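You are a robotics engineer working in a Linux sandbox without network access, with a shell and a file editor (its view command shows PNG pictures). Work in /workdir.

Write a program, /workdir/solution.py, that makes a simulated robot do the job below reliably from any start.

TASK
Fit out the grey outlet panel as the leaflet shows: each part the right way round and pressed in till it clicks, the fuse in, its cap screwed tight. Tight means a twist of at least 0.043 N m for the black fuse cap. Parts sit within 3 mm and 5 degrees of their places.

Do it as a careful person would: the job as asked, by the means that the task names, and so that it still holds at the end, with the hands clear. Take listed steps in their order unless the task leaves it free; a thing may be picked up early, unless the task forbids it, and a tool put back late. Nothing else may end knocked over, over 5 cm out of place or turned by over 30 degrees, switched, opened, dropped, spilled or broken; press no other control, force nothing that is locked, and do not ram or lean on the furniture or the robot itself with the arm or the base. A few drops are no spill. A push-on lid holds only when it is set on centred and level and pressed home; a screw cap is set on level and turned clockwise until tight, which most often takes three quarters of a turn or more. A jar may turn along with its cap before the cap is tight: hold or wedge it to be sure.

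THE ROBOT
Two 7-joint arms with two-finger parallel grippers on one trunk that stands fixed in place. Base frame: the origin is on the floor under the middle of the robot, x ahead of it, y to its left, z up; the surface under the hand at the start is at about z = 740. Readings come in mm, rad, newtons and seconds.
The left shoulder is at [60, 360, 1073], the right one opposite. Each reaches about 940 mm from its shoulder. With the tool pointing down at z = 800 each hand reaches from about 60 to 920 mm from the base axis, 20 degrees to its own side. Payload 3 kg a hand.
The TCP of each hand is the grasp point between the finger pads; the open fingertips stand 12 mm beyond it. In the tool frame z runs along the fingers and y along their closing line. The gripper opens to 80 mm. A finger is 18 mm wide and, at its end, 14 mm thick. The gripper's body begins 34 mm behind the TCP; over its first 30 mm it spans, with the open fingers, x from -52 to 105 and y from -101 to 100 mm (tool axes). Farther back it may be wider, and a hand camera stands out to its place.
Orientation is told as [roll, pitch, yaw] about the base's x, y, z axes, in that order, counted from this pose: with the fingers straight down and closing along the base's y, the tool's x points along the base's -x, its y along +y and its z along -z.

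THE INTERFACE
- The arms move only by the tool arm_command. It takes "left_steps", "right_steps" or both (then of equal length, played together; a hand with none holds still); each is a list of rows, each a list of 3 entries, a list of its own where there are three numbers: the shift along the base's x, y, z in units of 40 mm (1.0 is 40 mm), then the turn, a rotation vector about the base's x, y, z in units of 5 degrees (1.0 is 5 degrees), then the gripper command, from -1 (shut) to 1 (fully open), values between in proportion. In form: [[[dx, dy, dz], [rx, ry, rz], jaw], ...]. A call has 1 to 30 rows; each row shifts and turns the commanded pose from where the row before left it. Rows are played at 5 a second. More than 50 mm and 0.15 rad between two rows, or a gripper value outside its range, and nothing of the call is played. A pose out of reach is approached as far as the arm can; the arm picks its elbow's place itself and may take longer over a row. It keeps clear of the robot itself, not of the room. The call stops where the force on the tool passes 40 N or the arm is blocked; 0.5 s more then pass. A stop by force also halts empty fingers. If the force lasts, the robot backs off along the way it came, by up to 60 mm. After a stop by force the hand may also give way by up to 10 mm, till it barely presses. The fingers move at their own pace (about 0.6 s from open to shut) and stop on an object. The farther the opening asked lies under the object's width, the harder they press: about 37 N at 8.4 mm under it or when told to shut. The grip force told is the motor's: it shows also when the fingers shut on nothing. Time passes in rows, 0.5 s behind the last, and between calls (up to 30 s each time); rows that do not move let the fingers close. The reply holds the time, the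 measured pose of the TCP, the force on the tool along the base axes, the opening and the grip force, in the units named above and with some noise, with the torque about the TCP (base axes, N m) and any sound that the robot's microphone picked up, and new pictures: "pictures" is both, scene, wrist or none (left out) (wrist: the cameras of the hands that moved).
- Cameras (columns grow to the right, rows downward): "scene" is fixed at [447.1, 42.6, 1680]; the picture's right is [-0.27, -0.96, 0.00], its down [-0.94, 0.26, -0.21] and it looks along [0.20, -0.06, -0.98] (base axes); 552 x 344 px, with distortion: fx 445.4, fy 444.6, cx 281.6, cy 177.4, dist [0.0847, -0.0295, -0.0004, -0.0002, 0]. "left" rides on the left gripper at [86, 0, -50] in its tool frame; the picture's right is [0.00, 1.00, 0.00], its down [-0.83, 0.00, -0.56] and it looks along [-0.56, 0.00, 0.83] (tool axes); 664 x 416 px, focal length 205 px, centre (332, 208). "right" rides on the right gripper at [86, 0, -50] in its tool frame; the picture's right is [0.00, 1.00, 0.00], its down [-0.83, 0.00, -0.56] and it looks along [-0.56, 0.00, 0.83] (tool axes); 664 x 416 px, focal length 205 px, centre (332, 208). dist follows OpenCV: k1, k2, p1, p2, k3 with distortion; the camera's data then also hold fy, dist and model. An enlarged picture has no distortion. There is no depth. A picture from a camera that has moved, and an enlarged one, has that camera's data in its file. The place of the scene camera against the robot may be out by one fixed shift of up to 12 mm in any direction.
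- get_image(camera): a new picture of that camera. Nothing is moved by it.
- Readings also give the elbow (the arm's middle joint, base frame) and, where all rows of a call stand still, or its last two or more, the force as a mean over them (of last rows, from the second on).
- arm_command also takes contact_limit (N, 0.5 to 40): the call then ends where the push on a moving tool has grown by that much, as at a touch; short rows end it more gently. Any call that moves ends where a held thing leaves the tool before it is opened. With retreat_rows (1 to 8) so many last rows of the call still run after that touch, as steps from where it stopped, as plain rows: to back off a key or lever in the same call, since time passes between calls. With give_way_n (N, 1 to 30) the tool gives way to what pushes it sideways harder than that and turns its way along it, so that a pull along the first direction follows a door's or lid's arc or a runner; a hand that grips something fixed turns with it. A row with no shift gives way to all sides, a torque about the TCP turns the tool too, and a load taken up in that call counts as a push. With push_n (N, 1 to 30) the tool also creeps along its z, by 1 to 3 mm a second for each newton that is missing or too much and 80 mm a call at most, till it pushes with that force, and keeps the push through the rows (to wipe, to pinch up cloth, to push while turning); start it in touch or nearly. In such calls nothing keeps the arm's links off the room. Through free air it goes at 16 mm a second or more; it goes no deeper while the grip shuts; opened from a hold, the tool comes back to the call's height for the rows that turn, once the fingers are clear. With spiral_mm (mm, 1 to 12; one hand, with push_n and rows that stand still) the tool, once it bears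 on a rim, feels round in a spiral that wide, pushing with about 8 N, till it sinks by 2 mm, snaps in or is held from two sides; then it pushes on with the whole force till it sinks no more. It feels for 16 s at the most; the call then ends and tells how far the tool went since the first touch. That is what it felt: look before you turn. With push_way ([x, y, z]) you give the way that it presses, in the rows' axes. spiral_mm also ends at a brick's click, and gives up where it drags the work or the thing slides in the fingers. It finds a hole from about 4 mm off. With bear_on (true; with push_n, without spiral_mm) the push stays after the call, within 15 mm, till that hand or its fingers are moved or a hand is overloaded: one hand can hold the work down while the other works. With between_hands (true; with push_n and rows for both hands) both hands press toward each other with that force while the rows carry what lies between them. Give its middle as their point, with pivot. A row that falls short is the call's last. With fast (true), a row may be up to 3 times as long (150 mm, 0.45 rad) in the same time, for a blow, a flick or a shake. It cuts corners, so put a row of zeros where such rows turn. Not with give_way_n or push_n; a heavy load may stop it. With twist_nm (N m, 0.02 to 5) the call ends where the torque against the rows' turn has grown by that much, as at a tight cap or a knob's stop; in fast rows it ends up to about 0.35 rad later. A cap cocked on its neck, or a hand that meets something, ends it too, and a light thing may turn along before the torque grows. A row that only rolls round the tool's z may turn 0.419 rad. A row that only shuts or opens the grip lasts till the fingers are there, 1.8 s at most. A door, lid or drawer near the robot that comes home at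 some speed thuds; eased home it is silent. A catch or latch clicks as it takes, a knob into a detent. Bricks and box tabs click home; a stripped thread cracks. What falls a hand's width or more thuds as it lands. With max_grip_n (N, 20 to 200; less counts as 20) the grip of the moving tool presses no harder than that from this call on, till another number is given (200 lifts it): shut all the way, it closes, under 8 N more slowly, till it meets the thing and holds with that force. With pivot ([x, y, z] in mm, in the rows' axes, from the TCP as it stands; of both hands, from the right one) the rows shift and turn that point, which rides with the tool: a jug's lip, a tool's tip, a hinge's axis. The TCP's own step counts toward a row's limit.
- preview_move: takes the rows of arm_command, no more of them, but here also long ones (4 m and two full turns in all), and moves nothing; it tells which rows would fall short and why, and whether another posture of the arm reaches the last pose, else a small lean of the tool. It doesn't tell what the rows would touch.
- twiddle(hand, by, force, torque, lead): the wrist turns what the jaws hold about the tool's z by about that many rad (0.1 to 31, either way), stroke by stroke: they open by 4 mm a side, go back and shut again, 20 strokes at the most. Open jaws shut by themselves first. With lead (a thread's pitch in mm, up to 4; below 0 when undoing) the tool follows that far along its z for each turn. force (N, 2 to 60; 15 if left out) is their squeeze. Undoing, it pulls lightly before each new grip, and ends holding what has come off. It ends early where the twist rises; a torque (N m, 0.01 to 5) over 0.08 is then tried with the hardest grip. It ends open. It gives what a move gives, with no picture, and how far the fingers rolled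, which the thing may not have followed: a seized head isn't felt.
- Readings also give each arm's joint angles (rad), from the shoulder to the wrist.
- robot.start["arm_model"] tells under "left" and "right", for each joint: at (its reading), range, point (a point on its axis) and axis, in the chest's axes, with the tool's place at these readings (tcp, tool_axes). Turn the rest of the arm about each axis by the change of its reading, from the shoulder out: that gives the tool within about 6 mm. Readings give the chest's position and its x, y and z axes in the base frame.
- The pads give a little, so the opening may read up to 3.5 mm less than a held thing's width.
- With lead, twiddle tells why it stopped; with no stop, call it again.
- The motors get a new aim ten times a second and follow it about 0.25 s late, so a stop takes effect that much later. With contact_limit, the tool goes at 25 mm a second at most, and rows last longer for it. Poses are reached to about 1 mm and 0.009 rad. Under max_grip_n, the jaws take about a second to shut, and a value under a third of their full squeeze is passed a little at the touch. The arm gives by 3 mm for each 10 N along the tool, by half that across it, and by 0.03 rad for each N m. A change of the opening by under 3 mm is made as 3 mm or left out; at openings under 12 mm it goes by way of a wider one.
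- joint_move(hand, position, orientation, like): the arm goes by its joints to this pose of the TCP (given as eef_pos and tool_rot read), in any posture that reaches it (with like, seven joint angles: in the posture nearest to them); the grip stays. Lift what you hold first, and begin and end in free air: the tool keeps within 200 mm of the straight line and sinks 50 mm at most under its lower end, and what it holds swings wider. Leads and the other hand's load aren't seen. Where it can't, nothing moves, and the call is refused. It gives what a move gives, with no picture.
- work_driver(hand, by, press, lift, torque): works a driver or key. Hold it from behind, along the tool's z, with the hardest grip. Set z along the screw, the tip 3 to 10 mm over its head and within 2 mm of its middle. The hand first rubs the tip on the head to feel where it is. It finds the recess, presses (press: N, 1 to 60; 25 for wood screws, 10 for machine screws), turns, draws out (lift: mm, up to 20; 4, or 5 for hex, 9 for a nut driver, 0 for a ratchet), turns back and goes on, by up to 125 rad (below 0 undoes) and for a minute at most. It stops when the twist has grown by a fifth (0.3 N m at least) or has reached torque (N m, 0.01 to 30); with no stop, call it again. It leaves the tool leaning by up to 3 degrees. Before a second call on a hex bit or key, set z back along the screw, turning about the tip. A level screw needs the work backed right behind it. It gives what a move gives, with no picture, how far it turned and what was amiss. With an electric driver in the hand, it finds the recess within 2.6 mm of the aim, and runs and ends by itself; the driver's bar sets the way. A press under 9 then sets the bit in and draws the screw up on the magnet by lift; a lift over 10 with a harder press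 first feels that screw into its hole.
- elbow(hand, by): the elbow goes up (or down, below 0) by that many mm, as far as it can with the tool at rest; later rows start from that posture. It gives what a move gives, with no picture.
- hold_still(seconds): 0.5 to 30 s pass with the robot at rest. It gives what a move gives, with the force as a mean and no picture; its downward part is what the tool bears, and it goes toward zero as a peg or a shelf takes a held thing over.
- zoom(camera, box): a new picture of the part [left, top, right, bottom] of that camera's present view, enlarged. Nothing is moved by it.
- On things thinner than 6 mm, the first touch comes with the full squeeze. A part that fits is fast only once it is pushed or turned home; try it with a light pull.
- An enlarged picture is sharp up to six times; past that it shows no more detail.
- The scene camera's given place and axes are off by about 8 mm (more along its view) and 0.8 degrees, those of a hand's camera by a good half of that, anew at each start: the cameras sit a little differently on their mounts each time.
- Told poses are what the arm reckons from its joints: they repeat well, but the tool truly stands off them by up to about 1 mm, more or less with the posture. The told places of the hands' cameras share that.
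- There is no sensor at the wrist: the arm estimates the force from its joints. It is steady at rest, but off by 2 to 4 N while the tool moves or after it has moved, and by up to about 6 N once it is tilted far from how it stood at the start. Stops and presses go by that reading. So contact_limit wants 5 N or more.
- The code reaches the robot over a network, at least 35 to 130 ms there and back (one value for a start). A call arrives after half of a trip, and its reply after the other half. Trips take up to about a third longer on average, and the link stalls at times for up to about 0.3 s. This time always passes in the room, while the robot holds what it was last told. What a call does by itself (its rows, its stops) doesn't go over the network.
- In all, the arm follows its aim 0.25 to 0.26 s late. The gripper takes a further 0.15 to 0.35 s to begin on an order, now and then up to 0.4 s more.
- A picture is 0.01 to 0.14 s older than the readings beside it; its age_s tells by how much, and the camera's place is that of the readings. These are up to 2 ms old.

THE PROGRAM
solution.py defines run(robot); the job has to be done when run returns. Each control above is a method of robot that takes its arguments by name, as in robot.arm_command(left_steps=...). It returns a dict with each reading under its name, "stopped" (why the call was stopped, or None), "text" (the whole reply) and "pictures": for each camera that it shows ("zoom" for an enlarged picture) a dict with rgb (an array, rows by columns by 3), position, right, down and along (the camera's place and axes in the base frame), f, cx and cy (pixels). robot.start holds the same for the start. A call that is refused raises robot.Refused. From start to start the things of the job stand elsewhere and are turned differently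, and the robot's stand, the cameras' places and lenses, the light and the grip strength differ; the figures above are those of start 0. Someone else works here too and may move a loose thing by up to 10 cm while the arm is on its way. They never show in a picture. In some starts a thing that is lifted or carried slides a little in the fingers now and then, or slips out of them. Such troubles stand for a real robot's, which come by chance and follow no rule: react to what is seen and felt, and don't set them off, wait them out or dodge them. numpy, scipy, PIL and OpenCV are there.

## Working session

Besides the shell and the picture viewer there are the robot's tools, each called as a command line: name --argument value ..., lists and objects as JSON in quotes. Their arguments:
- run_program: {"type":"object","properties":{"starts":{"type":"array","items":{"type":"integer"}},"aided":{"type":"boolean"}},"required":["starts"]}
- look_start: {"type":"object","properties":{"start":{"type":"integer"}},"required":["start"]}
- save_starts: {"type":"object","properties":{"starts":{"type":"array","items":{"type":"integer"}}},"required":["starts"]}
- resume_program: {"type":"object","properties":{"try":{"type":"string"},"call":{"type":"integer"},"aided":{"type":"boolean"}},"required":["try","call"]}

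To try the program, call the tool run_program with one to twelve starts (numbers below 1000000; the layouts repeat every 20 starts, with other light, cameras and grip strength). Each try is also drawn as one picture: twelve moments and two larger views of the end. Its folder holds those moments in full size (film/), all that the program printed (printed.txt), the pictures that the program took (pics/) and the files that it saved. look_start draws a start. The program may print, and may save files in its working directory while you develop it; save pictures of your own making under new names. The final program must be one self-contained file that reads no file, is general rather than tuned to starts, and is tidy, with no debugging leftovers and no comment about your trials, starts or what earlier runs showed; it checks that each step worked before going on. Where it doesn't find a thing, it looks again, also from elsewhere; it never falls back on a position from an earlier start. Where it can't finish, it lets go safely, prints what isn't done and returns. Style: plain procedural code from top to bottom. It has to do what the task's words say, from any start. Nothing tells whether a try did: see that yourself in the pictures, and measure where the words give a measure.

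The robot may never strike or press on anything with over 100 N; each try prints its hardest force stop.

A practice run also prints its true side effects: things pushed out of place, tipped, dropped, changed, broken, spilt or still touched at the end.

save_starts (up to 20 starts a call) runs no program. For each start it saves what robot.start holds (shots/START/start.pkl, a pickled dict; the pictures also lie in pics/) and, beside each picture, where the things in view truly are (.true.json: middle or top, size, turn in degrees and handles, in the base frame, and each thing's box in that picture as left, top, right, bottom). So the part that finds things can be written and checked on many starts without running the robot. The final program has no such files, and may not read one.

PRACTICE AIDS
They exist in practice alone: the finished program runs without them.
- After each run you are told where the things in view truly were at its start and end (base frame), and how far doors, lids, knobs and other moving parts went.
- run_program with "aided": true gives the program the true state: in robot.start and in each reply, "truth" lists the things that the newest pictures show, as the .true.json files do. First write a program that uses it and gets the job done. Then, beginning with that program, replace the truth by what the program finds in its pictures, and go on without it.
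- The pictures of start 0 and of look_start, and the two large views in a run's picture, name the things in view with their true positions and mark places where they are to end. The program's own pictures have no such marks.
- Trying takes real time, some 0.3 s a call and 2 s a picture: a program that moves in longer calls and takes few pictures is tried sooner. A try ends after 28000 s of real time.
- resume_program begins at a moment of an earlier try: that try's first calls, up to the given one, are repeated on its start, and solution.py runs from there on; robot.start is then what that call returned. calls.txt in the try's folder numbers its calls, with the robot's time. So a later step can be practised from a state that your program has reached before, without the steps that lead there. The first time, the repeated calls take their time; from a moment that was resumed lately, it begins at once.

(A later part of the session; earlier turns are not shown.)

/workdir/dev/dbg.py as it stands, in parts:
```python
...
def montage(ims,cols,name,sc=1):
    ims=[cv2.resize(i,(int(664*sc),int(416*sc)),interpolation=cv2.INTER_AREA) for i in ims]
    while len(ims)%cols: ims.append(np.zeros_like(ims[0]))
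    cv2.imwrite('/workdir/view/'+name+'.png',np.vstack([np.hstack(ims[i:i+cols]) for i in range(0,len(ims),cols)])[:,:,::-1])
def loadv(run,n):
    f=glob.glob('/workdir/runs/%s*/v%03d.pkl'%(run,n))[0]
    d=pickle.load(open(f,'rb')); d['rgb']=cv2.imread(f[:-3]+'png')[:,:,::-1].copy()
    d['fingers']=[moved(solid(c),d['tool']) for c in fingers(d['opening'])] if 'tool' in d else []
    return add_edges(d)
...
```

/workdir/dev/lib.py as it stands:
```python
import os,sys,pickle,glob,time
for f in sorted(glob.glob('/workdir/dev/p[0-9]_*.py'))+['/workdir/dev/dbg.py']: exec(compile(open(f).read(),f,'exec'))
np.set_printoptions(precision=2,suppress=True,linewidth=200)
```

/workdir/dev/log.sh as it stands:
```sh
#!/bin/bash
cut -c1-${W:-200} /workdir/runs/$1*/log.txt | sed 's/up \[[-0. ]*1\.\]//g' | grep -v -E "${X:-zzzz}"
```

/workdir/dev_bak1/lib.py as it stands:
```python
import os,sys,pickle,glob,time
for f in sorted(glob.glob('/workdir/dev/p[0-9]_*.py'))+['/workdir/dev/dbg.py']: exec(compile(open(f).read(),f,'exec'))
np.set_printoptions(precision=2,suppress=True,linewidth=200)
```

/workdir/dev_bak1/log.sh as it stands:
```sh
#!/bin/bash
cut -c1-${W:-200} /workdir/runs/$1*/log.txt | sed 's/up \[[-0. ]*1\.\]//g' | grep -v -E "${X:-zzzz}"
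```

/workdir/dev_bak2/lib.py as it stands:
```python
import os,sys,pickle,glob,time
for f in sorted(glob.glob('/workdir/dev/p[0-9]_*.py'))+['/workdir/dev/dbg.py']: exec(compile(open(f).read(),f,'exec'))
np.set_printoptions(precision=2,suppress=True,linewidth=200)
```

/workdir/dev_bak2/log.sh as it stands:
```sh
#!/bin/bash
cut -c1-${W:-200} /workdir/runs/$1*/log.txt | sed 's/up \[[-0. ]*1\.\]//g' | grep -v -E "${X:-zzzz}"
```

run_program --starts '[0,2]'

```text
start 0: the program ran to its end; ended at 1808 s after 719 calls; force stops 0; side effects: none; picture: runs/027_start0/film.png
truly, at the start (base frame, mm): white cartridge fuse middle [675.0, -212.0, 760.0], turned 90.0 degrees; black mains outlet middle [746.0, 94.0, 752.0], turned -151.0 degrees; black mains outlet middle [655.0, 258.0, 752.0], turned -176.0 degrees; grey usb module middle [764.0, 216.0, 752.0], turned -34.0 degrees; red rocker middle [760.0, -9.0, 754.0], turned -92.0 degrees; black fuse socket middle [482.0, -7.0, 749.0], turned 156.0 degrees; black fuse cap middle [629.0, -116.0, 748.0], turned 112.0 degrees; grey outlet panel middle [630.0, 30.0, 775.0], turned -90.0 degrees
truly, at the end (base frame, mm): black mains outlet middle [567.0, 19.0, 788.0], turned -147.0 degrees; black mains outlet middle [553.0, 46.0, 772.0], turned -147.0 degrees; grey usb module middle [601.0, 59.0, 792.0], turned -147.0 degrees; red rocker middle [523.0, -5.0, 776.0], turned -147.0 degrees; black fuse socket middle [510.0, 22.0, 758.0], turned -63.0 degrees; black fuse cap middle [501.0, 29.0, 777.0], turned -146.0 degrees
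The fuse socket: chaos
The fuse: chaos
The fuse: chaos
The fuse cap: chaos
The fuse cap: the part slipped out of the right hand
The fuse cap: no loose fuse cap was found
The fuse cap: no loose fuse cap was found
The fuse cap: no loose fuse cap was found
The fuse cap: no loose fuse cap was found
The fuse cap: no loose fuse cap was found
The fuse cap: no loose fuse cap was found
The fuse cap: no loose fuse cap was found
The fuse cap: no loose fuse cap was found
Not fitted: fuse cap.

start 2: the program ran to its end; ended at 1152 s after 631 calls; force stops 0; side effects: none; picture: runs/027_start2/film.png
truly, at the start (base frame, mm): white cartridge fuse middle [625.0, -312.0, 760.0], turned 90.0 degrees; black mains outlet middle [671.0, 82.0, 752.0], turned 131.0 degrees; black mains outlet middle [461.0, -36.0, 752.0], turned -65.0 degrees; grey usb module middle [678.0, 225.0, 752.0], turned 21.0 degrees; red rocker middle [660.0, -43.0, 754.0], turned 163.0 degrees; black fuse socket middle [677.0, -155.0, 749.0], turned 147.0 degrees; black fuse cap middle [465.0, -140.0, 748.0], turned -97.0 degrees; grey outlet panel middle [580.0, -70.0, 775.0], turned -90.0 degrees; leaflet middle [890.0, -54.0, 873.0], turned -97.0 degrees
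truly, at the end (base frame, mm): white cartridge fuse middle [559.0, -119.0, 776.0], turned -156.0 degrees; black mains outlet middle [563.0, -68.0, 768.0], turned -90.0 degrees; black mains outlet middle [597.0, -68.0, 768.0], turned -90.0 degrees; grey usb module middle [580.0, -18.0, 768.0], turned -90.0 degrees; red rocker middle [594.0, -119.0, 771.0], turned -90.0 degrees; black fuse socket middle [559.0, -119.0, 768.0], turned -111.0 degrees; black fuse cap middle [559.0, -119.0, 788.0], turned -71.0 degrees
The fuse socket: chaos
The fuse: chaos
The fuse: chaos
The fuse cap: chaos
The fuse cap: the right hand cannot get to [ 569. -109.  857.]
The fuse cap: chaos
The panel is fitted out.
```

```bash
cd /workdir; W=250 X='leaflet|panel 0|push|unwound' dev/log.sh 027_start0 | sed -n '/STEP 4/,$p' | head -100
```

```text
[ 201 304.9 v54] STEP 4 fuse socket call 181
[ 202 309.7 v55] grasp fuse socket left pass (473.0 -4.4 754.1 yaw -23.6 ) open 29 gap 39.5 reach 92
[ 205 313.7 v56] again 0.98 (490.0 -10.8 749.9 yaw -64.8 up [ 0.91 -0.4   0.11]) was (488.5 -11.1 749.5 yaw -65.4 up [ 0.91 -0.4   0.11])
[ 208 320.6 v56] closed (474.7 -4.1 754.4 yaw -23.5 ) open 12.9 F [-0.4  1.3 -0.2] grip (16.7 -0.0 -4.6 yaw -40.4 up [ 0.99 -0.    0.11])
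[ 210 322.2 v57] grip 0.96 (17.6 0.0 -4.7 yaw -39.0 up [ 0.99 -0.    0.12])
[ 216 328.6 v58] grip 0.98 (17.7 0.0 -4.7 yaw -38.8 up [ 0.99 -0.    0.12])
[ 226 341.6 v59] closed (468.8 -27.6 875.3 yaw 90.2 up [-0.   -0.68  0.73]) open 9.6 F [ 0.8 -1.6 -2.7] grip (0.1 0.0 -16.4 yaw 174.8 )
[ 232 349.5 v60] grip 0.89 (0.1 -0.5 -17.0 yaw 174.8 up [ 0.01 -0.    1.  ])
[ 236 355.5 v60] CHAOS drop panel fuse socket (605.2 -4.6 823.8 yaw 174.8 )
[ 238 360.1 v60] PRINT The fuse socket: chaos
[ 245 375.0 v62] height fuse socket None 0.20
[ 259 401.6 v67] changed [array([605.55,  -2.71, 775.55])]
[ 266 407.9 v69] locate [605.55  -2.71 775.55] fuse socket 0.87 (605.2 -4.1 800.9 yaw -121.1 up [-0.01 -0.    1.  ])
[ 266 407.9 v69] grasp fuse socket right fit (605.2 -4.1 816.9 yaw -1.1 ) open 34 gap 24.8 reach 76
[ 269 414.4 v70] again 0.88 (605.0 -4.3 801.5 yaw -120.8 ) was (605.2 -4.1 800.9 yaw -121.1 up [-0.01 -0.    1.  ])
[ 272 421.1 v70] closed (605.1 -4.8 817.1 yaw -0.7 ) open 9.8 F [-0.6  1.4 -0.5] grip (-0.1 -0.0 -15.5 yaw -120.0 up [-0.01 -0.    1.  ])
[ 274 422.7 v71] grip 0.88 (0.0 -0.3 -15.6 yaw -120.0 up [-0.01 -0.02  1.  ])
[ 276 424.4 v72] grip 0.88 (-0.0 -0.3 -15.6 yaw -120.1 up [-0.   -0.02  1.  ])
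[ 282 432.5 v73] inserted (608.3 -18.6 795.2 yaw 0.1 up [-0.    0.03  1.  ]) open 9.8 F [-0.5  3.3 -0.6] part-seat [ 0.05 -0.27  4.02]
[ 286 439.8 v73]    reply stopped in row 4 (right hand): the force on the tool changed by as much as was asked; the commanded pose now l []
[ 286 439.8 v73] creep left 1.7 off [0.4  0.07 1.6 ] (608.6 -19.0 799.2 yaw 0.1 ) open 0.0 F [-0.4  0.9  0.2]
[ 294 444.1 v73]    reply None ['heard: snap']
[ 297 447.4 v75] height fuse socket -0.02 0.96
[ 297 447.4 v75] STEP 5 fuse call 265
[ 300 452.1 v76] grasp fuse right fit (673.8 -212.3 777.6 yaw 120.0 ) open 21 gap 9.8 reach 94
[ 302 456.8 v77] fuse 0.95 (674.2 -212.6 743.6 yaw 0.0 up [-0.01  0.01  1.  ])
[ 302 456.8 v77] again 0.95 (674.2 -212.6 743.6 yaw 0.0 up [-0.01  0.01  1.  ]) was (673.7 -212.2 743.6 yaw 0.0 up [ 0.01 -0.    1.  ])
[ 305 464.3 v77] closed (674.2 -212.8 778.1 yaw 120.0 up [-0.   -0.01  1.  ]) open 5.2 F [-0.5  0.9 -2.6] grip (0.0 0.1 -34.5 yaw -119.9 up [ 0.02 -0.01  1.  ])
[ 307 465.9 v78] grip 0.83 (0.6 -0.6 -34.8 yaw -120.0 up [ 0.   -0.02  1.  ])
[ 311 472.1 v78] CHAOS drop panel fuse (618.1 -2.0 816.3 yaw -120.2 )
[ 313 477.2 v78] PRINT The fuse: chaos
[ 321 492.5 v80] height fuse None 0.40
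[ 333 517.4 v85] identify [ 678. -191.  740.] 4 9 1.00 fuse block (674.2 -190.1 739.5 yaw 0.1 up [-0.01 -0.    1.  ])
[ 334 517.4 v85] fuse 0.18 (673.1 -212.2 743.5 yaw 0.1 up [-0.07  0.02  1.  ])
[ 336 522.1 v86] changed [array([617.29,  -3.02, 775.55]), array([ 668.74, -208.96,  755.71])]
[ 343 528.5 v88] locate [617.29  -3.02 775.55] fuse 0.91 (617.9 -1.2 774.8 yaw -69.9 )
[ 343 528.5 v88] grasp fuse right fit (617.9 -1.2 808.8 yaw 20.1 ) open 21 gap 11.2 reach 97
[ 346 534.6 v89] fuse 0.98 (618.0 -1.2 774.8 yaw -69.9 )
[ 346 534.6 v89] again 0.98 (618.0 -1.2 774.8 yaw -69.9 ) was (617.9 -1.2 774.8 yaw -69.9 )
[ 349 541.9 v89] closed (618.0 -0.6 808.7 yaw 19.9 up [ 0.01 -0.    1.  ]) open 5.4 F [-0.8 -0.6 -1.6] grip (-0.4 0.1 -34.1 yaw -90.2 up [ 0.   -0.01  1.  ])
[ 351 543.5 v90] grip 0.86 (-0.3 -0.1 -33.3 yaw -90.2 up [-0.01 -0.02  1.  ])
[ 353 547.6 v90] CHAOS drop mat fuse (481.0 -169.7 802.2 yaw -91.0 up [ 0.56 -0.02  0.83])
[ 355 553.0 v90] PRINT The fuse: chaos
[ 362 565.2 v92] height fuse None 0.35
[ 376 591.9 v97] identify [290. 210. 740.] 4 9 0.07 fuse (284.6 196.4 742.6 yaw -0.6 up [ 0.  1. -0.])
[ 385 591.9 v97] identify [290. 210. 740.] 29 18 0.07 fuse (284.5 200.1 742.7 yaw 0.2 up [0. 1. 0.])
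[ 393 610.7 v98] identify [290.  68. 740.] 4 9 0.09 fuse (280.9 86.0 742.9 yaw 179.9 up [ 0. -1. -0.])
[ 404 610.7 v98] identify [290.  68. 740.] 29 22 0.19 rocker (275.9 54.9 751.5 yaw 90.1 up [1.   0.   0.07])
[ 412 629.8 v99] identify [ 513. -170.  740.] 4 9 0.75 fuse (528.2 -170.8 741.7 yaw 91.6 up [-1.    0.03  0.01])
[ 414 633.1 v100] identify [ 678. -190.  740.] 1 9 1.00 fuse block (674.0 -190.2 739.5 yaw 0.1 )
[ 414 633.1 v100] fuse 0.25 (673.2 -212.4 743.5 yaw 0.1 up [-0.1   0.04  0.99])
[ 414 633.1 v100] grasp fuse right pass (519.2 -170.6 752.8 yaw 178.4 ) open 21 gap 30.1 reach 44
[ 417 640.1 v101] again 0.84 (526.0 -170.6 741.4 yaw 88.7 up [-1.    0.03  0.  ]) was (528.2 -170.8 741.7 yaw 91.6 up [-1.    0.03  0.01])
[ 420 648.1 v101] closed (516.9 -169.9 752.8 yaw 178.4 up [ 0.01 -0.    1.  ]) open 5.1 F [ 0.6  1.4 -3.1] grip (-9.3 0.0 -11.2 yaw -92.6 up [ 1. -0. -0.])
[ 421 649.7 v102] grip 0.88 (-11.0 -0.6 -10.1 yaw -96.7 up [ 1.   -0.   -0.01])
[ 426 656.5 v103] grip 0.90 (-11.3 -0.5 -9.8 yaw -99.3 up [ 1.   -0.   -0.02])
[ 434 670.5 v104] closed (471.4 22.0 874.0 yaw -90.0 up [-0.01  0.7   0.71]) open 5.4 F [ 0.5 -1.3  0.3] grip (0.2 -0.0 -33.5 yaw 174.5 )
[ 439 678.6 v105] grip 0.98 (-0.2 -0.1 -33.2 yaw 174.5 up [-0.01  0.01  1.  ])
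[ 443 683.7 v106] grip 1.00 (-0.5 -0.1 -32.9 yaw 174.5 up [-0.02  0.    1.  ])
[ 448 691.5 v107] inserted (611.0 -19.1 801.2 yaw 0.2 up [ 0.02 -0.01  1.  ]) open 5.4 F [0.  0.5 0.6] part-seat [-0.26  0.04  7.55]
[ 452 696.3 v109] height fuse -0.41 0.98
[ 452 696.3 v109] STEP 6 fuse cap call 387
[ 454 702.9 v110] grasp fuse cap right fit (627.6 -116.2 759.5 yaw 75.1 ) open 33 gap 10.9 reach 148
[ 457 707.2 v111] again 0.78 (627.5 -116.4 739.8 yaw -0.4 ) was (627.6 -116.2 739.5 yaw 0.1 )
[ 459 713.9 v111] closed (627.9 -117.0 759.3 yaw 74.5 up [0.   0.01 1.  ]) open 17.0 F [-0.2  0.4 -2.8] grip (0.6 -0.0 -19.5 yaw -74.9 up [-0.01  0.    1.  ])
[ 461 715.5 v112] grip 0.93 (1.0 -0.7 -19.9 yaw -74.9 up [ 0.02 -0.    1.  ])
[ 464 720.0 v112] CHAOS drop seat fuse cap (607.9 -19.3 788.0 yaw -74.6 )
[ 466 724.8 v112] PRINT The fuse cap: chaos
[ 473 737.8 v114] height fuse cap 3.05 0.77
[ 473 737.8 v114] grasp fuse cap right fit (608.3 -19.3 801.7 yaw 0.1 ) open 33 gap 9.6 reach 78
[ 474 740.4 v115] again 0.69 (608.2 -19.2 781.8 yaw 0.8 ) was (608.3 -19.3 781.7 yaw 0.1 )
[ 478 747.1 v115] closed (608.4 -18.9 802.0 yaw 0.8 ) open 16.8 F [-0.1  1.5  0.1] grip (-0.2 -0.0 -20.1 yaw 0.0 )
[ 560 846.7 v115]    reply None ['fingers rolled: -17.314', 'strokes: 9']
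[ 565 852.5 v115]    reply stopped in row 9 (right hand): the held thing left the tool; the commanded pose is now the measured one []
[ 565 852.5 v115] TROUBLE in play the part slipped out of the right hand ['(380.0 420.5 1029.2 yaw 0.1 ) open 50.4 F [-0.3 -0.8  0.1]', '(608.5 -18.6 858.7 yaw 127.6 up [-0.01 -0.01  1.  ]) open 0.0 F [ 0.2  1.5 -3.2]']
[ 565 852.5 v115] PRINT The fuse cap: the part slipped out of the right hand
[ 571 866.6 v116] TROUBLE in fit_panel the panel is not seen in its place ['(380.2 420.2 1029.3 yaw 0.1 ) open 50.4 F [-0.6  0.4 -0.4]', '(608.7 -18.4 851.5 yaw -0.1 ) open 50.2 F [-0.5  1.5 -2.8]']
[ 585 893.0 v121] identify [289. 185. 740.] 3 9 0.03 fuse cap (287.4 171.9 748.5 yaw 0.0 up [-0.  1. -0.])
[ 599 893.0 v121] identify [289. 185. 740.] 29 27 0.08 fuse cap (272.1 187.6 748.4 yaw -179.5 up [ 0.01 -1.   -0.  ])
[ 607 915.8 v122] identify [533.  22. 740.] 3 9 0.00 fuse cap (530.7 20.1 748.3 yaw 118.2 up [-0.88 -0.47  0.  ])
[ 620 915.8 v122] identify [533.  22. 740.] 29 27 0.30 fuse block (528.0 34.9 739.5 yaw 122.5 )
[ 627 936.2 v123] flipped
[ 627 936.2 v123] identify [290. -60. 740.] 3 9 0.04 fuse cap (283.2 -60.5 739.5 yaw -179.9 )
[ 640 936.2 v123] identify [290. -60. 740.] 29 27 0.09 fuse socket (276.3 -59.3 748.9 yaw 47.5 up [0.   0.99 0.11])
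[ 646 953.2 v124] changed [array([587.76,  26.82, 775.55])]
[ 651 958.9 v126] locate [587.76  26.82 775.55] fuse block 1.00 (674.0 -190.2 739.5 yaw 0.1 )
[ 659 972.8 v128] locate [288.65 185.43 742.55] fuse block 1.00 (674.0 -190.2 739.5 yaw 0.1 )
[ 667 985.1 v130] locate [532.63  21.78 742.55] fuse block 1.00 (674.0 -190.2 739.5 yaw 0.1 )
[ 674 997.0 v132] locate [290.   -60.   742.55] fuse block 1.00 (674.0 -190.2 739.5 yaw 0.1 )
[ 679 1003.6 v133] identify [289. 185. 740.] 4 9 0.05 fuse block (285.6 185.5 739.6 yaw -180.0 )
[ 692 1003.6 v133] identify [289. 185. 740.] 29 27 0.08 fuse (284.6 148.3 742.9 yaw 0.1 up [-0.  1. -0.])
[ 701 1026.4 v134] identify [533.  22. 740.] 4 9 0.22 fuse block (523.5 32.1 739.7 yaw -57.4 )
[ 713 1026.4 v134] identify [533.  22. 740.] 29 27 0.30 fuse block (527.7 34.8 739.1 yaw 122.5 )
[ 721 1046.4 v135] identify [290. -60. 740.] 4 9 0.04 fuse block (292.3 -59.8 739.7 yaw -0.0 )
[ 733 1046.4 v135] identify [290. -60. 740.] 29 27 0.09 fuse socket (276.1 -82.7 748.8 yaw -131.9 up [ 0.01 -0.99  0.11])
[ 740 1062.9 v136] identify [ 677. -190.  740.] 4 9 1.00 fuse block (674.0 -190.0 739.6 yaw 0.1 )
[ 740 1062.9 v136] PRINT The fuse cap: no loose fuse cap was found
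[ 744 1072.6 v137] TROUBLE in fit_panel the panel is not seen in its place ['(379.8 419.5 1029.2 yaw 0.1 ) open 80.0 F [ 0.7 -0.2  0.4]', '(607.8 -18.5 850.4 yaw 0.1 ) open 50.0 F [-0.1  2.2 -0.3]']
[ 758 1100.5 v142] identify [533.  21. 740.] 3 9 0.00 fuse cap (531.0 19.7 748.4 yaw 118.8 up [-0.88 -0.48 -0.  ])
[ 772 1100.5 v142] identify [533.  21. 740.] 29 27 0.30 fuse block (528.0 34.5 739.3 yaw 122.3 )
```

```bash
cd /workdir; W=250 X='leaflet|panel 0|push|unwound' dev/log.sh 027_start2 | sed -n '/STEP 4/,$p' | head -130
```

```text
[ 213 305.8 v54] STEP 4 fuse socket call 182
[ 215 310.5 v55] grasp fuse socket right pass (669.0 -149.3 753.7 yaw -32.6 ) open 29 gap 8.8 reach 58
[ 217 314.3 v56] again 0.99 (683.2 -158.1 748.4 yaw -74.6 up [ 0.84 -0.54  0.11]) was (683.3 -158.4 748.7 yaw -74.8 up [ 0.84 -0.54  0.11])
[ 220 320.9 v56] closed (669.5 -148.7 754.1 yaw -32.6 ) open 12.9 F [0.5 1.  1.2] grip (16.6 -0.0 -5.3 yaw -41.9 up [ 0.99 -0.    0.11])
[ 222 322.5 v57] grip 0.97 (17.8 1.0 -5.4 yaw -47.5 up [ 1.   -0.01  0.09])
[ 232 331.5 v58] grip 0.97 (17.7 1.0 -5.5 yaw -49.1 up [ 1.   -0.01  0.09])
[ 244 344.1 v59] closed (450.3 27.4 879.2 yaw -90.0 up [-0.    0.69  0.73]) open 9.5 F [-1.7  2.3  2.9] grip (-0.1 0.0 -16.0 yaw 174.2 )
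[ 251 352.0 v60] grip 0.97 (-0.3 -0.5 -15.7 yaw 174.2 up [-0.01  0.01  1.  ])
[ 256 357.9 v60] CHAOS drop panel fuse socket (550.9 -95.0 823.4 yaw 174.2 )
[ 258 362.4 v60] PRINT The fuse socket: chaos
[ 266 376.6 v62] height fuse socket None 0.19
[ 280 402.3 v67] changed [array([ 548.7 , -120.38,  775.66])]
[ 288 408.0 v69] locate [ 548.7  -120.38  775.66] fuse socket 0.91 (550.7 -127.9 784.0 yaw -177.2 up [-0.1  -0.99  0.08])
[ 291 408.0 v69] grasp fuse socket right move (551.5 -120.0 797.6 yaw -5.4 ) open 49 gap 5.5 reach 79
[ 295 417.8 v70] again 0.98 (550.6 -128.0 784.0 yaw -176.8 up [-0.09 -0.99  0.08]) was (550.7 -127.9 784.0 yaw -177.2 up [-0.1  -0.99  0.08])
[ 298 424.5 v70] closed (551.2 -119.9 797.5 yaw -5.2 ) open 35.4 F [-0.1  1.6  2.1] grip (-0.1 -7.9 -13.6 yaw -172.2 up [-0.   -1.    0.07])
[ 300 426.1 v71] grip 0.99 (0.1 -7.0 -13.7 yaw -172.8 up [-0.   -1.    0.07])
[ 306 435.0 v71] put down (450.0 -67.9 749.0 yaw -167.5 up [-0.   -0.99  0.11])
[ 306 435.0 v71] grasp fuse socket left pass (450.0 -51.0 753.7 yaw -90.2 ) open 27 gap 7.5 reach 116
[ 309 442.5 v72] again 0.98 (450.6 -69.5 749.1 yaw -167.7 up [ 0.   -0.99  0.1 ]) was (450.0 -67.9 749.0 yaw -167.5 up [-0.   -0.99  0.11])
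[ 313 449.2 v72] closed (450.5 -52.5 753.6 yaw -89.7 up [0.01 0.   1.  ]) open 12.6 F [0.8 0.6 3. ] grip (17.1 -0.0 -4.4 yaw -77.9 up [ 0.99 -0.    0.1 ])
[ 315 450.7 v73] grip 0.89 (17.1 -0.3 -4.7 yaw -78.3 up [1.   0.01 0.09])
[ 320 455.7 v74] grip 0.99 (17.2 -0.4 -4.8 yaw -78.3 up [0.99 0.01 0.1 ])
[ 333 469.2 v75] closed (450.4 -26.7 876.4 yaw 90.0 up [ 0.01 -0.69  0.73]) open 9.5 F [-1.   1.4  1.8] grip (0.3 0.0 -16.2 yaw 154.8 )
[ 339 476.9 v76] grip 0.84 (0.1 1.0 -15.7 yaw 154.8 )
[ 344 482.2 v77] grip 0.88 (0.1 1.0 -15.7 yaw 154.8 )
[ 351 490.1 v78] inserted (558.9 -119.0 794.8 yaw -0.0 ) open 9.5 F [0.7 1.1 0.7] part-seat [-0.59  0.35  3.48]
[ 354 497.5 v78]    reply stopped in row 5 (right hand): the force on the tool changed by as much as was asked; the commanded pose now l []
[ 354 497.5 v78] creep left 1.6 off [0.16 0.19 1.55] (559.8 -118.1 799.2 yaw -0.0 ) open 0.0 F [1.5 1.7 0.4]
[ 360 501.8 v78]    reply None ['heard: snap']
[ 364 505.0 v80] height fuse socket -0.18 0.96
[ 364 505.0 v80] STEP 5 fuse call 295
[ 366 509.1 v81] grasp fuse right fit (625.4 -311.1 777.0 yaw 105.1 ) open 21 gap 9.9 reach 100
[ 368 513.5 v82] fuse 0.91 (625.5 -311.0 743.1 yaw 0.1 up [-0.01  0.01  1.  ])
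[ 368 513.5 v82] again 0.91 (625.5 -311.0 743.1 yaw 0.1 up [-0.01  0.01  1.  ]) was (625.2 -311.2 743.0 yaw 0.1 up [0.01 0.   1.  ])
[ 371 520.9 v82] closed (625.1 -310.7 777.2 yaw 105.1 ) open 5.4 F [0.9 1.  0.7] grip (-1.7 -0.1 -34.1 yaw -105.0 up [0.02 0.01 1.  ])
[ 373 522.5 v83] grip 0.88 (-0.2 0.7 -33.7 yaw -105.0 up [-0.    0.02  1.  ])
[ 376 527.8 v83] CHAOS drop panel fuse (551.4 -93.2 816.1 yaw -105.1 )
[ 379 533.1 v83] PRINT The fuse: chaos
[ 386 547.3 v85] height fuse None 0.42
[ 400 572.7 v90] identify [ 627. -292.  740.] 4 9 1.00 fuse block (625.6 -289.2 739.1 yaw 0.1 )
[ 400 572.7 v90] fuse 0.24 (624.4 -311.9 743.1 yaw 0.3 up [-0.06  0.07  1.  ])
[ 402 577.0 v91] changed [array([551.23, -96.05, 775.66]), array([ 624.87, -310.33,  755.2 ])]
[ 409 582.8 v93] locate [551.23 -96.05 775.66] fuse 0.91 (550.1 -94.3 774.9 yaw 116.0 )
[ 409 582.8 v93] grasp fuse right fit (550.1 -94.3 808.9 yaw -19.0 ) open 21 gap 11.3 reach 63
[ 412 589.0 v94] fuse 0.99 (550.1 -93.8 775.0 yaw 116.0 up [-0.01  0.    1.  ])
[ 412 589.0 v94] again 0.99 (550.1 -93.8 775.0 yaw 116.0 up [-0.01  0.    1.  ]) was (550.1 -94.3 774.9 yaw 116.0 )
[ 415 596.0 v94] closed (549.7 -93.2 809.3 yaw -19.2 ) open 5.1 F [0.6 0.  2. ] grip (0.4 -0.0 -34.3 yaw 135.2 up [-0.01  0.    1.  ])
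[ 416 597.6 v95] grip 0.91 (0.9 0.9 -33.8 yaw 135.2 up [-0.01  0.02  1.  ])
[ 419 601.5 v95] CHAOS drop mat fuse (481.8 -238.9 801.4 yaw 130.3 up [0.57 0.02 0.82])
[ 421 606.4 v95] PRINT The fuse: chaos
[ 427 617.7 v97] height fuse None 0.37
[ 440 641.3 v102] identify [ 513. -240.  740.] 4 9 0.80 fuse (497.3 -239.1 741.8 yaw -93.5 up [ 1.    0.   -0.01])
[ 442 644.6 v103] identify [ 627. -292.  740.] 1 9 1.00 fuse block (625.4 -288.6 739.2 yaw 0.1 )
[ 442 644.6 v103] fuse 0.29 (624.3 -311.4 743.2 yaw 0.2 up [-0.06  0.05  1.  ])
[ 442 644.6 v103] grasp fuse right pass (506.3 -239.1 752.9 yaw 0.1 ) open 21 gap 11.2 reach 95
[ 444 647.7 v104] again 0.88 (497.1 -239.2 741.8 yaw -94.8 up [ 1.    0.   -0.01]) was (497.3 -239.1 741.8 yaw -93.5 up [ 1.    0.   -0.01])
[ 447 654.8 v104] closed (505.7 -239.2 752.9 yaw 0.5 ) open 5.1 F [-0.6  0.4  1. ] grip (-8.5 -0.0 -11.1 yaw -93.7 up [ 1.    0.   -0.01])
[ 448 656.4 v105] grip 0.82 (-8.1 1.3 -10.9 yaw -90.3 up [ 1.    0.02 -0.  ])
[ 453 663.7 v106] grip 0.81 (-8.5 1.0 -10.7 yaw -90.9 up [ 1.    0.03 -0.01])
[ 462 677.7 v107] closed (449.6 24.5 875.2 yaw -89.6 up [-0.01  0.71  0.7 ]) open 5.4 F [-1.5  2.3  2.8] grip (0.4 0.0 -34.2 yaw 174.1 )
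[ 468 685.6 v108] grip 0.91 (-0.2 -0.6 -33.9 yaw 174.1 )
[ 472 690.5 v109] grip 0.93 (-0.8 -0.6 -33.3 yaw 174.1 up [-0.01 -0.    1.  ])
[ 478 698.1 v110] inserted (561.0 -117.7 801.3 yaw 0.2 up [0.01 0.   1.  ]) open 5.4 F [1.1 0.6 4. ] part-seat [0.45 0.15 7.25]
[ 482 703.0 v112] height fuse -0.04 1.00
[ 482 703.0 v112] STEP 6 fuse cap call 411
[ 485 709.8 v113] grasp fuse cap right fit (464.5 -139.6 759.6 yaw 14.7 ) open 33 gap 30.9 reach 96
[ 487 713.8 v114] again 0.81 (464.2 -139.7 739.6 yaw -0.7 ) was (464.5 -139.6 739.6 yaw -0.3 )
[ 491 720.4 v114] closed (464.4 -140.0 760.2 yaw 14.3 ) open 16.3 F [-0.4  1.1  0.5] grip (-0.2 0.0 -20.7 yaw -15.0 )
[ 493 722.0 v115] grip 0.87 (0.4 1.2 -20.9 yaw -15.0 up [0.   0.01 1.  ])
[ 497 725.3 v115] CHAOS drop seat fuse cap (558.9 -117.7 787.7 yaw -15.0 up [-0.    0.01  1.  ])
[ 499 729.8 v115] PRINT The fuse cap: chaos
[ 505 741.4 v117] height fuse cap None 0.25
[ 519 766.8 v122] changed [array([ 556.2 , -124.11,  775.66])]
[ 525 772.3 v124] locate [ 556.2  -124.11  775.66] fuse cap 0.92 (559.9 -118.0 782.8 yaw -110.3 up [-0.47 -0.2   0.86])
[ 525 772.3 v124] grasp fuse cap right fit (551.5 -121.6 800.5 yaw 24.8 up [-0.39 -0.17  0.91]) open 33 gap 8.4 reach 109
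[ 528 777.9 v125] again 0.82 (558.2 -118.0 783.5 yaw -110.0 up [-0.47 -0.21  0.86]) was (559.9 -118.0 782.8 yaw -110.3 up [-0.47 -0.2   0.86])
[ 532 784.5 v125] closed (549.4 -121.7 801.5 yaw 25.3 up [-0.39 -0.17  0.91]) open 17.0 F [0.9 0.1 0.8] grip (1.0 -0.0 -20.4 yaw -139.4 up [-0.1   0.    0.99])
[ 548 794.2 v125]    reply it has come off its thread and is still held ['fingers rolled: -4.887', 'strokes: 2', 'stopped: it has come off its thread and is still held']
[ 554 799.5 v126] grip 0.86 (1.7 0.7 -21.4 yaw -139.4 up [-0.09  0.    1.  ])
[ 558 804.6 v126] TROUBLE in move the right hand cannot get to [ 569. -109.  857.] ['(380.3 419.9 1029.2 yaw 0.3 ) open 79.9 F [2.1 0.9 2.8]', '(550.0 -119.3 858.7 yaw 130.9 up [-0.34  0.12  0.93]) open 17.0 F [-0.6  0.1 -0.4]']
[ 558 804.6 v126] PRINT The fuse cap: the right hand cannot get to [ 569. -109.  857.]
[ 560 806.6 v126] creep left 5.6 off [-2.8 -1.4 -4.7] (547.2 -120.7 879.0 yaw 130.5 up [-0.35  0.1   0.93]) open 17.0 F [-0.2  0.2 -0.8]
[ 563 810.0 v126] TROUBLE in move the right hand cannot get to [ 450. -121.  786.] ['(380.4 419.9 1029.2 yaw 0.3 ) open 79.9 F [ 1.7 -0.1  1.3]', '(539.5 -122.2 878.7 yaw 124.3 up [-0.35  0.11  0.93]) open 17.0 F [0.7 0.6 0.2]']
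[ 564 812.0 v126] creep left 4.9 off [-1.9 -1.2 -4.3] (537.6 -123.4 899.4 yaw 123.9 up [-0.37  0.1   0.92]) open 17.0 F [-0.1  0.1 -0.6]
[ 567 815.3 v126] TROUBLE in move the right hand cannot get to [ 380. -420. 1030.] ['(380.4 419.9 1029.2 yaw 0.3 ) open 79.9 F [1.4 0.7 1.5]', '(527.0 -139.0 908.7 yaw 118.0 up [-0.36  0.11  0.92]) open 17.0 F [0.8 1.  0.1]']
[ 570 818.8 v126] TROUBLE in move the right hand cannot get to [ 450. -121.  786.] ['(380.5 419.8 1029.2 yaw 0.3 ) open 79.9 F [1.7 0.5 2.1]', '(519.5 -139.3 905.5 yaw 111.9 up [-0.36  0.12  0.92]) open 17.0 F [0.7 0.  0.1]']
[ 571 820.7 v126] creep left 5.6 off [-2.  -1.8 -4.9] (517.5 -141.1 925.6 yaw 112.1 up [-0.38  0.11  0.92]) open 17.0 F [ 0.4 -0.4  0.1]
[ 574 824.1 v126] TROUBLE in move the right hand cannot get to [ 380. -420. 1030.] ['(380.3 419.8 1029.3 yaw 0.3 ) open 79.9 F [0.5 0.9 2.5]', '(508.0 -154.4 932.8 yaw 106.9 up [-0.38  0.12  0.92]) open 17.0 F [1.3 0.1 0.6]']
[ 574 824.1 v126] REFUSED joint_move it found no way there; nothing moved
[ 577 827.5 v126] TROUBLE in move the right hand cannot get to [ 450. -121.  786.] ['(380.4 419.8 1029.2 yaw 0.3 ) open 79.9 F [1.2 0.3 2.4]', '(501.7 -153.6 927.2 yaw 100.5 up [-0.37  0.13  0.92]) open 17.0 F [ 1.  -0.8  1.1]']
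[ 578 829.0 v126]    reply None ['heard: thud']
[ 579 832.1 v126] TROUBLE in move the right hand cannot get to [ 479. -146.  982.] ['(380.5 419.8 1029.2 yaw 0.3 ) open 79.9 F [3.1 2.  3.6]', '(496.0 -153.4 939.6 yaw 100.3 up [-0.38  0.12  0.92]) open 25.2 F [ 1.5  0.2 -0.6]']
[ 581 835.9 v126] TROUBLE in move the right hand cannot get to [ 559. -118.  851.] ['(380.5 419.8 1029.2 yaw 0.3 ) open 79.9 F [1.5 0.4 2.2]', '(504.6 -148.3 925.9 yaw 101.7 up [-0.35  0.07  0.93]) open 50.0 F [ 0.2 -0.3  1.3]']
[ 582 839.2 v126] TROUBLE in move the right hand cannot get to [ 380. -420. 1030.] ['(380.3 419.7 1029.3 yaw 0.3 ) open 79.9 F [1.1 0.3 2.6]', '(492.5 -168.9 937.1 yaw 94.9 up [-0.34  0.08  0.94]) open 50.0 F [0.2 0.1 0.3]']
[ 595 863.3 v131] identify [ 562. -223.  740.] 3 9 0.83 fuse cap (558.9 -229.7 749.1 yaw -8.0 up [ 0.13  0.99 -0.  ])
[ 595 863.3 v131] grasp fuse cap right pass (558.5 -233.2 754.4 yaw 82.5 ) open 33 gap 13.8 reach 132
[ 597 867.4 v132] flipped
[ 597 867.4 v132] again 0.85 (561.3 -214.3 749.0 yaw -8.1 up [-0.14 -0.99  0.  ]) was (558.9 -229.7 749.1 yaw -8.0 up [ 0.13  0.99 -0.  ])
[ 597 867.4 v132] grasp fuse cap left pass (561.8 -210.8 754.2 yaw -97.9 ) open 27 gap 4.0 reach 17
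[ 601 876.3 v133] again 0.78 (561.0 -214.0 748.7 yaw -7.3 up [-0.11 -0.99  0.  ]) was (561.3 -214.3 749.0 yaw -8.1 up [-0.14 -0.99  0.  ])
[ 604 882.9 v133] closed (562.3 -211.2 754.1 yaw -96.3 up [0.01 0.   1.  ]) open 16.0 F [ 0.3 -0.1  1.9] grip (2.9 0.0 -5.4 yaw 91.4 up [ 1. -0. -0.])
[ 606 884.5 v134] grip 0.75 (3.4 -0.5 -5.3 yaw 82.5 up [ 1.   -0.01  0.01])
[ 612 891.1 v135] grip 0.84 (3.5 -0.4 -5.3 yaw 76.6 up [ 1.   -0.02  0.02])
[ 622 904.1 v136] closed (449.4 -20.5 874.4 yaw 90.2 up [-0.02 -0.69  0.72]) open 16.7 F [-0.3  0.6  1. ] grip (-0.7 0.0 -19.8 yaw -174.5 )
[ 628 912.1 v137] grip 0.85 (0.7 0.9 -21.4 yaw -174.5 up [0.04 0.01 1.  ])
[ 634 919.9 v137] CHAOS drop side fuse cap (431.2 -169.0 818.3 yaw -167.7 up [ 0.89 -0.    0.47])
[ 636 924.6 v137] PRINT The fuse cap: chaos
[ 642 936.2 v139] height fuse cap None 0.26
[ 654 960.5 v144] identify [ 514. -161.  740.] 3 9 1.00 fuse cap (513.9 -152.0 749.4 yaw 179.5 up [-0.01 -1.   -0.  ])
[ 655 960.5 v144] grasp fuse cap right move (511.0 -160.4 754.7 yaw -0.4 ) open 30 gap 4.7 reach 86
[ 656 963.2 v145] again 0.98 (513.2 -152.3 749.4 yaw 179.3 up [-0.01 -1.   -0.  ]) was (513.9 -152.0 749.4 yaw 179.5 up [-0.01 -1.   -0.  ])
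[ 659 969.8 v145] closed (510.9 -160.0 754.5 yaw -0.7 up [ 0.   -0.01  1.  ]) open 16.7 F [0.5 1.4 1.3] grip (2.2 8.4 -4.9 yaw 177.6 up [ 0. -1. -0.])
[ 662 971.4 v146] grip 1.00 (1.6 9.8 -5.3 yaw -178.4 up [ 0.01 -1.    0.  ])
[ 667 976.5 v146]    reply stopped in row 12 (right hand): the force on the tool changed by as much as was asked; the commanded pose now  []
[ 667 976.5 v146] creep left 1.5 off [ 0.49 -0.23  1.36] (448.8 -121.6 754.6 yaw 0.2 up [ 0.   -0.01  1.  ]) open 16.7 F [0.6 1.  1.1]
[ 668 979.5 v146] put down (449.9 -111.6 748.4 yaw -179.6 up [ 0.01 -1.    0.  ])
[ 668 979.5 v146] grasp fuse cap left pass (449.9 -108.1 753.7 yaw -89.6 ) open 27 gap 2.7 reach 60
[ 671 987.0 v147] again 0.81 (452.2 -112.9 748.9 yaw -178.5 up [ 0.02 -1.    0.  ]) was (449.9 -111.6 748.4 yaw -179.6 up [ 0.01 -1.    0.  ])
[ 674 993.7 v147] closed (452.2 -109.3 754.8 yaw -88.9 ) open 16.0 F [2.1 1.9 3.8] grip (3.6 0.0 -5.9 yaw -89.6 up [ 1. -0.  0.])
[ 676 995.2 v148] grip 0.82 (4.4 -0.5 -5.9 yaw -87.7 up [ 1. -0.  0.])
[ 680 1001.0 v149] grip 0.84 (4.5 -0.4 -6.0 yaw -86.7 up [ 1.   -0.    0.01])
[ 689 1014.5 v150] closed (449.7 -22.7 874.6 yaw 90.2 up [-0.01 -0.69  0.73]) open 16.7 F [0.7 1.  0.2] grip (0.2 -0.0 -19.8 yaw 174.3 )
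[ 695 1022.3 v151] grip 0.89 (1.5 1.1 -20.9 yaw 174.2 up [0.01 0.01 1.  ])
[ 700 1027.2 v152] grip 0.93 (1.7 1.2 -21.2 yaw 174.2 up [0.01 0.01 1.  ])
[ 705 1033.3 v153] inserted (557.6 -119.3 803.0 yaw -0.1 up [-0.01 -0.01  1.  ]) open 16.7 F [0.9 1.9 1.7] part-seat [ 0.51 -0.08  3.1 ]
[ 770 1107.0 v153]    reply None ['fingers rolled: 17.628', 'strokes: 7']
[ 788 1129.8 v153]    reply the twist at the wrist rose to the torque asked for ['fingers rolled: 1.117', 'strokes: 3', 'stopped: the twist at the wrist rose to the torque asked for']
[ 797 1141.7 v153]    reply the twist at the wrist rose to the torque asked for ['fingers rolled: 0.035', 'strokes: 2', 'stopped: the twist at the wrist rose to the torque asked for']
[ 801 1146.0 v155] height fuse cap -0.22 0.83
```

```bash
cd /workdir; awk '$2>775 && $2<808' runs/027_start2/calls.txt; cat > /tmp/t2.py <<'EOF'
exec(open('/workdir/dev/lib.py').read())
ims=[]
for r,n in (('027_start0',114),('027_start0',115),('027_start0',116),('027_start2',117),('027_start2',123),('027_start2',125)):
    v=loadv(r,n); ims.append((255*(v['rgb']/255.)**0.6).astype(np.uint8))
montage(ims,3,'m',0.85)
EOF
python3 /tmp/t2.py
```

```text
453 777.9 s arm_command
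454 778.0 s zoom
455 779.2 s arm_command
456 781.0 s arm_command
457 782.8 s arm_command
458 784.5 s arm_command
459 794.2 s twiddle
460 795.6 s arm_command
461 797.2 s arm_command
462 799.5 s arm_command
463 799.6 s zoom
464 802.3 s arm_command
465 803.1 s arm_command
466 803.8 s arm_command
467 804.6 s arm_command
468 806.6 s arm_command
469 807.6 s arm_command
```

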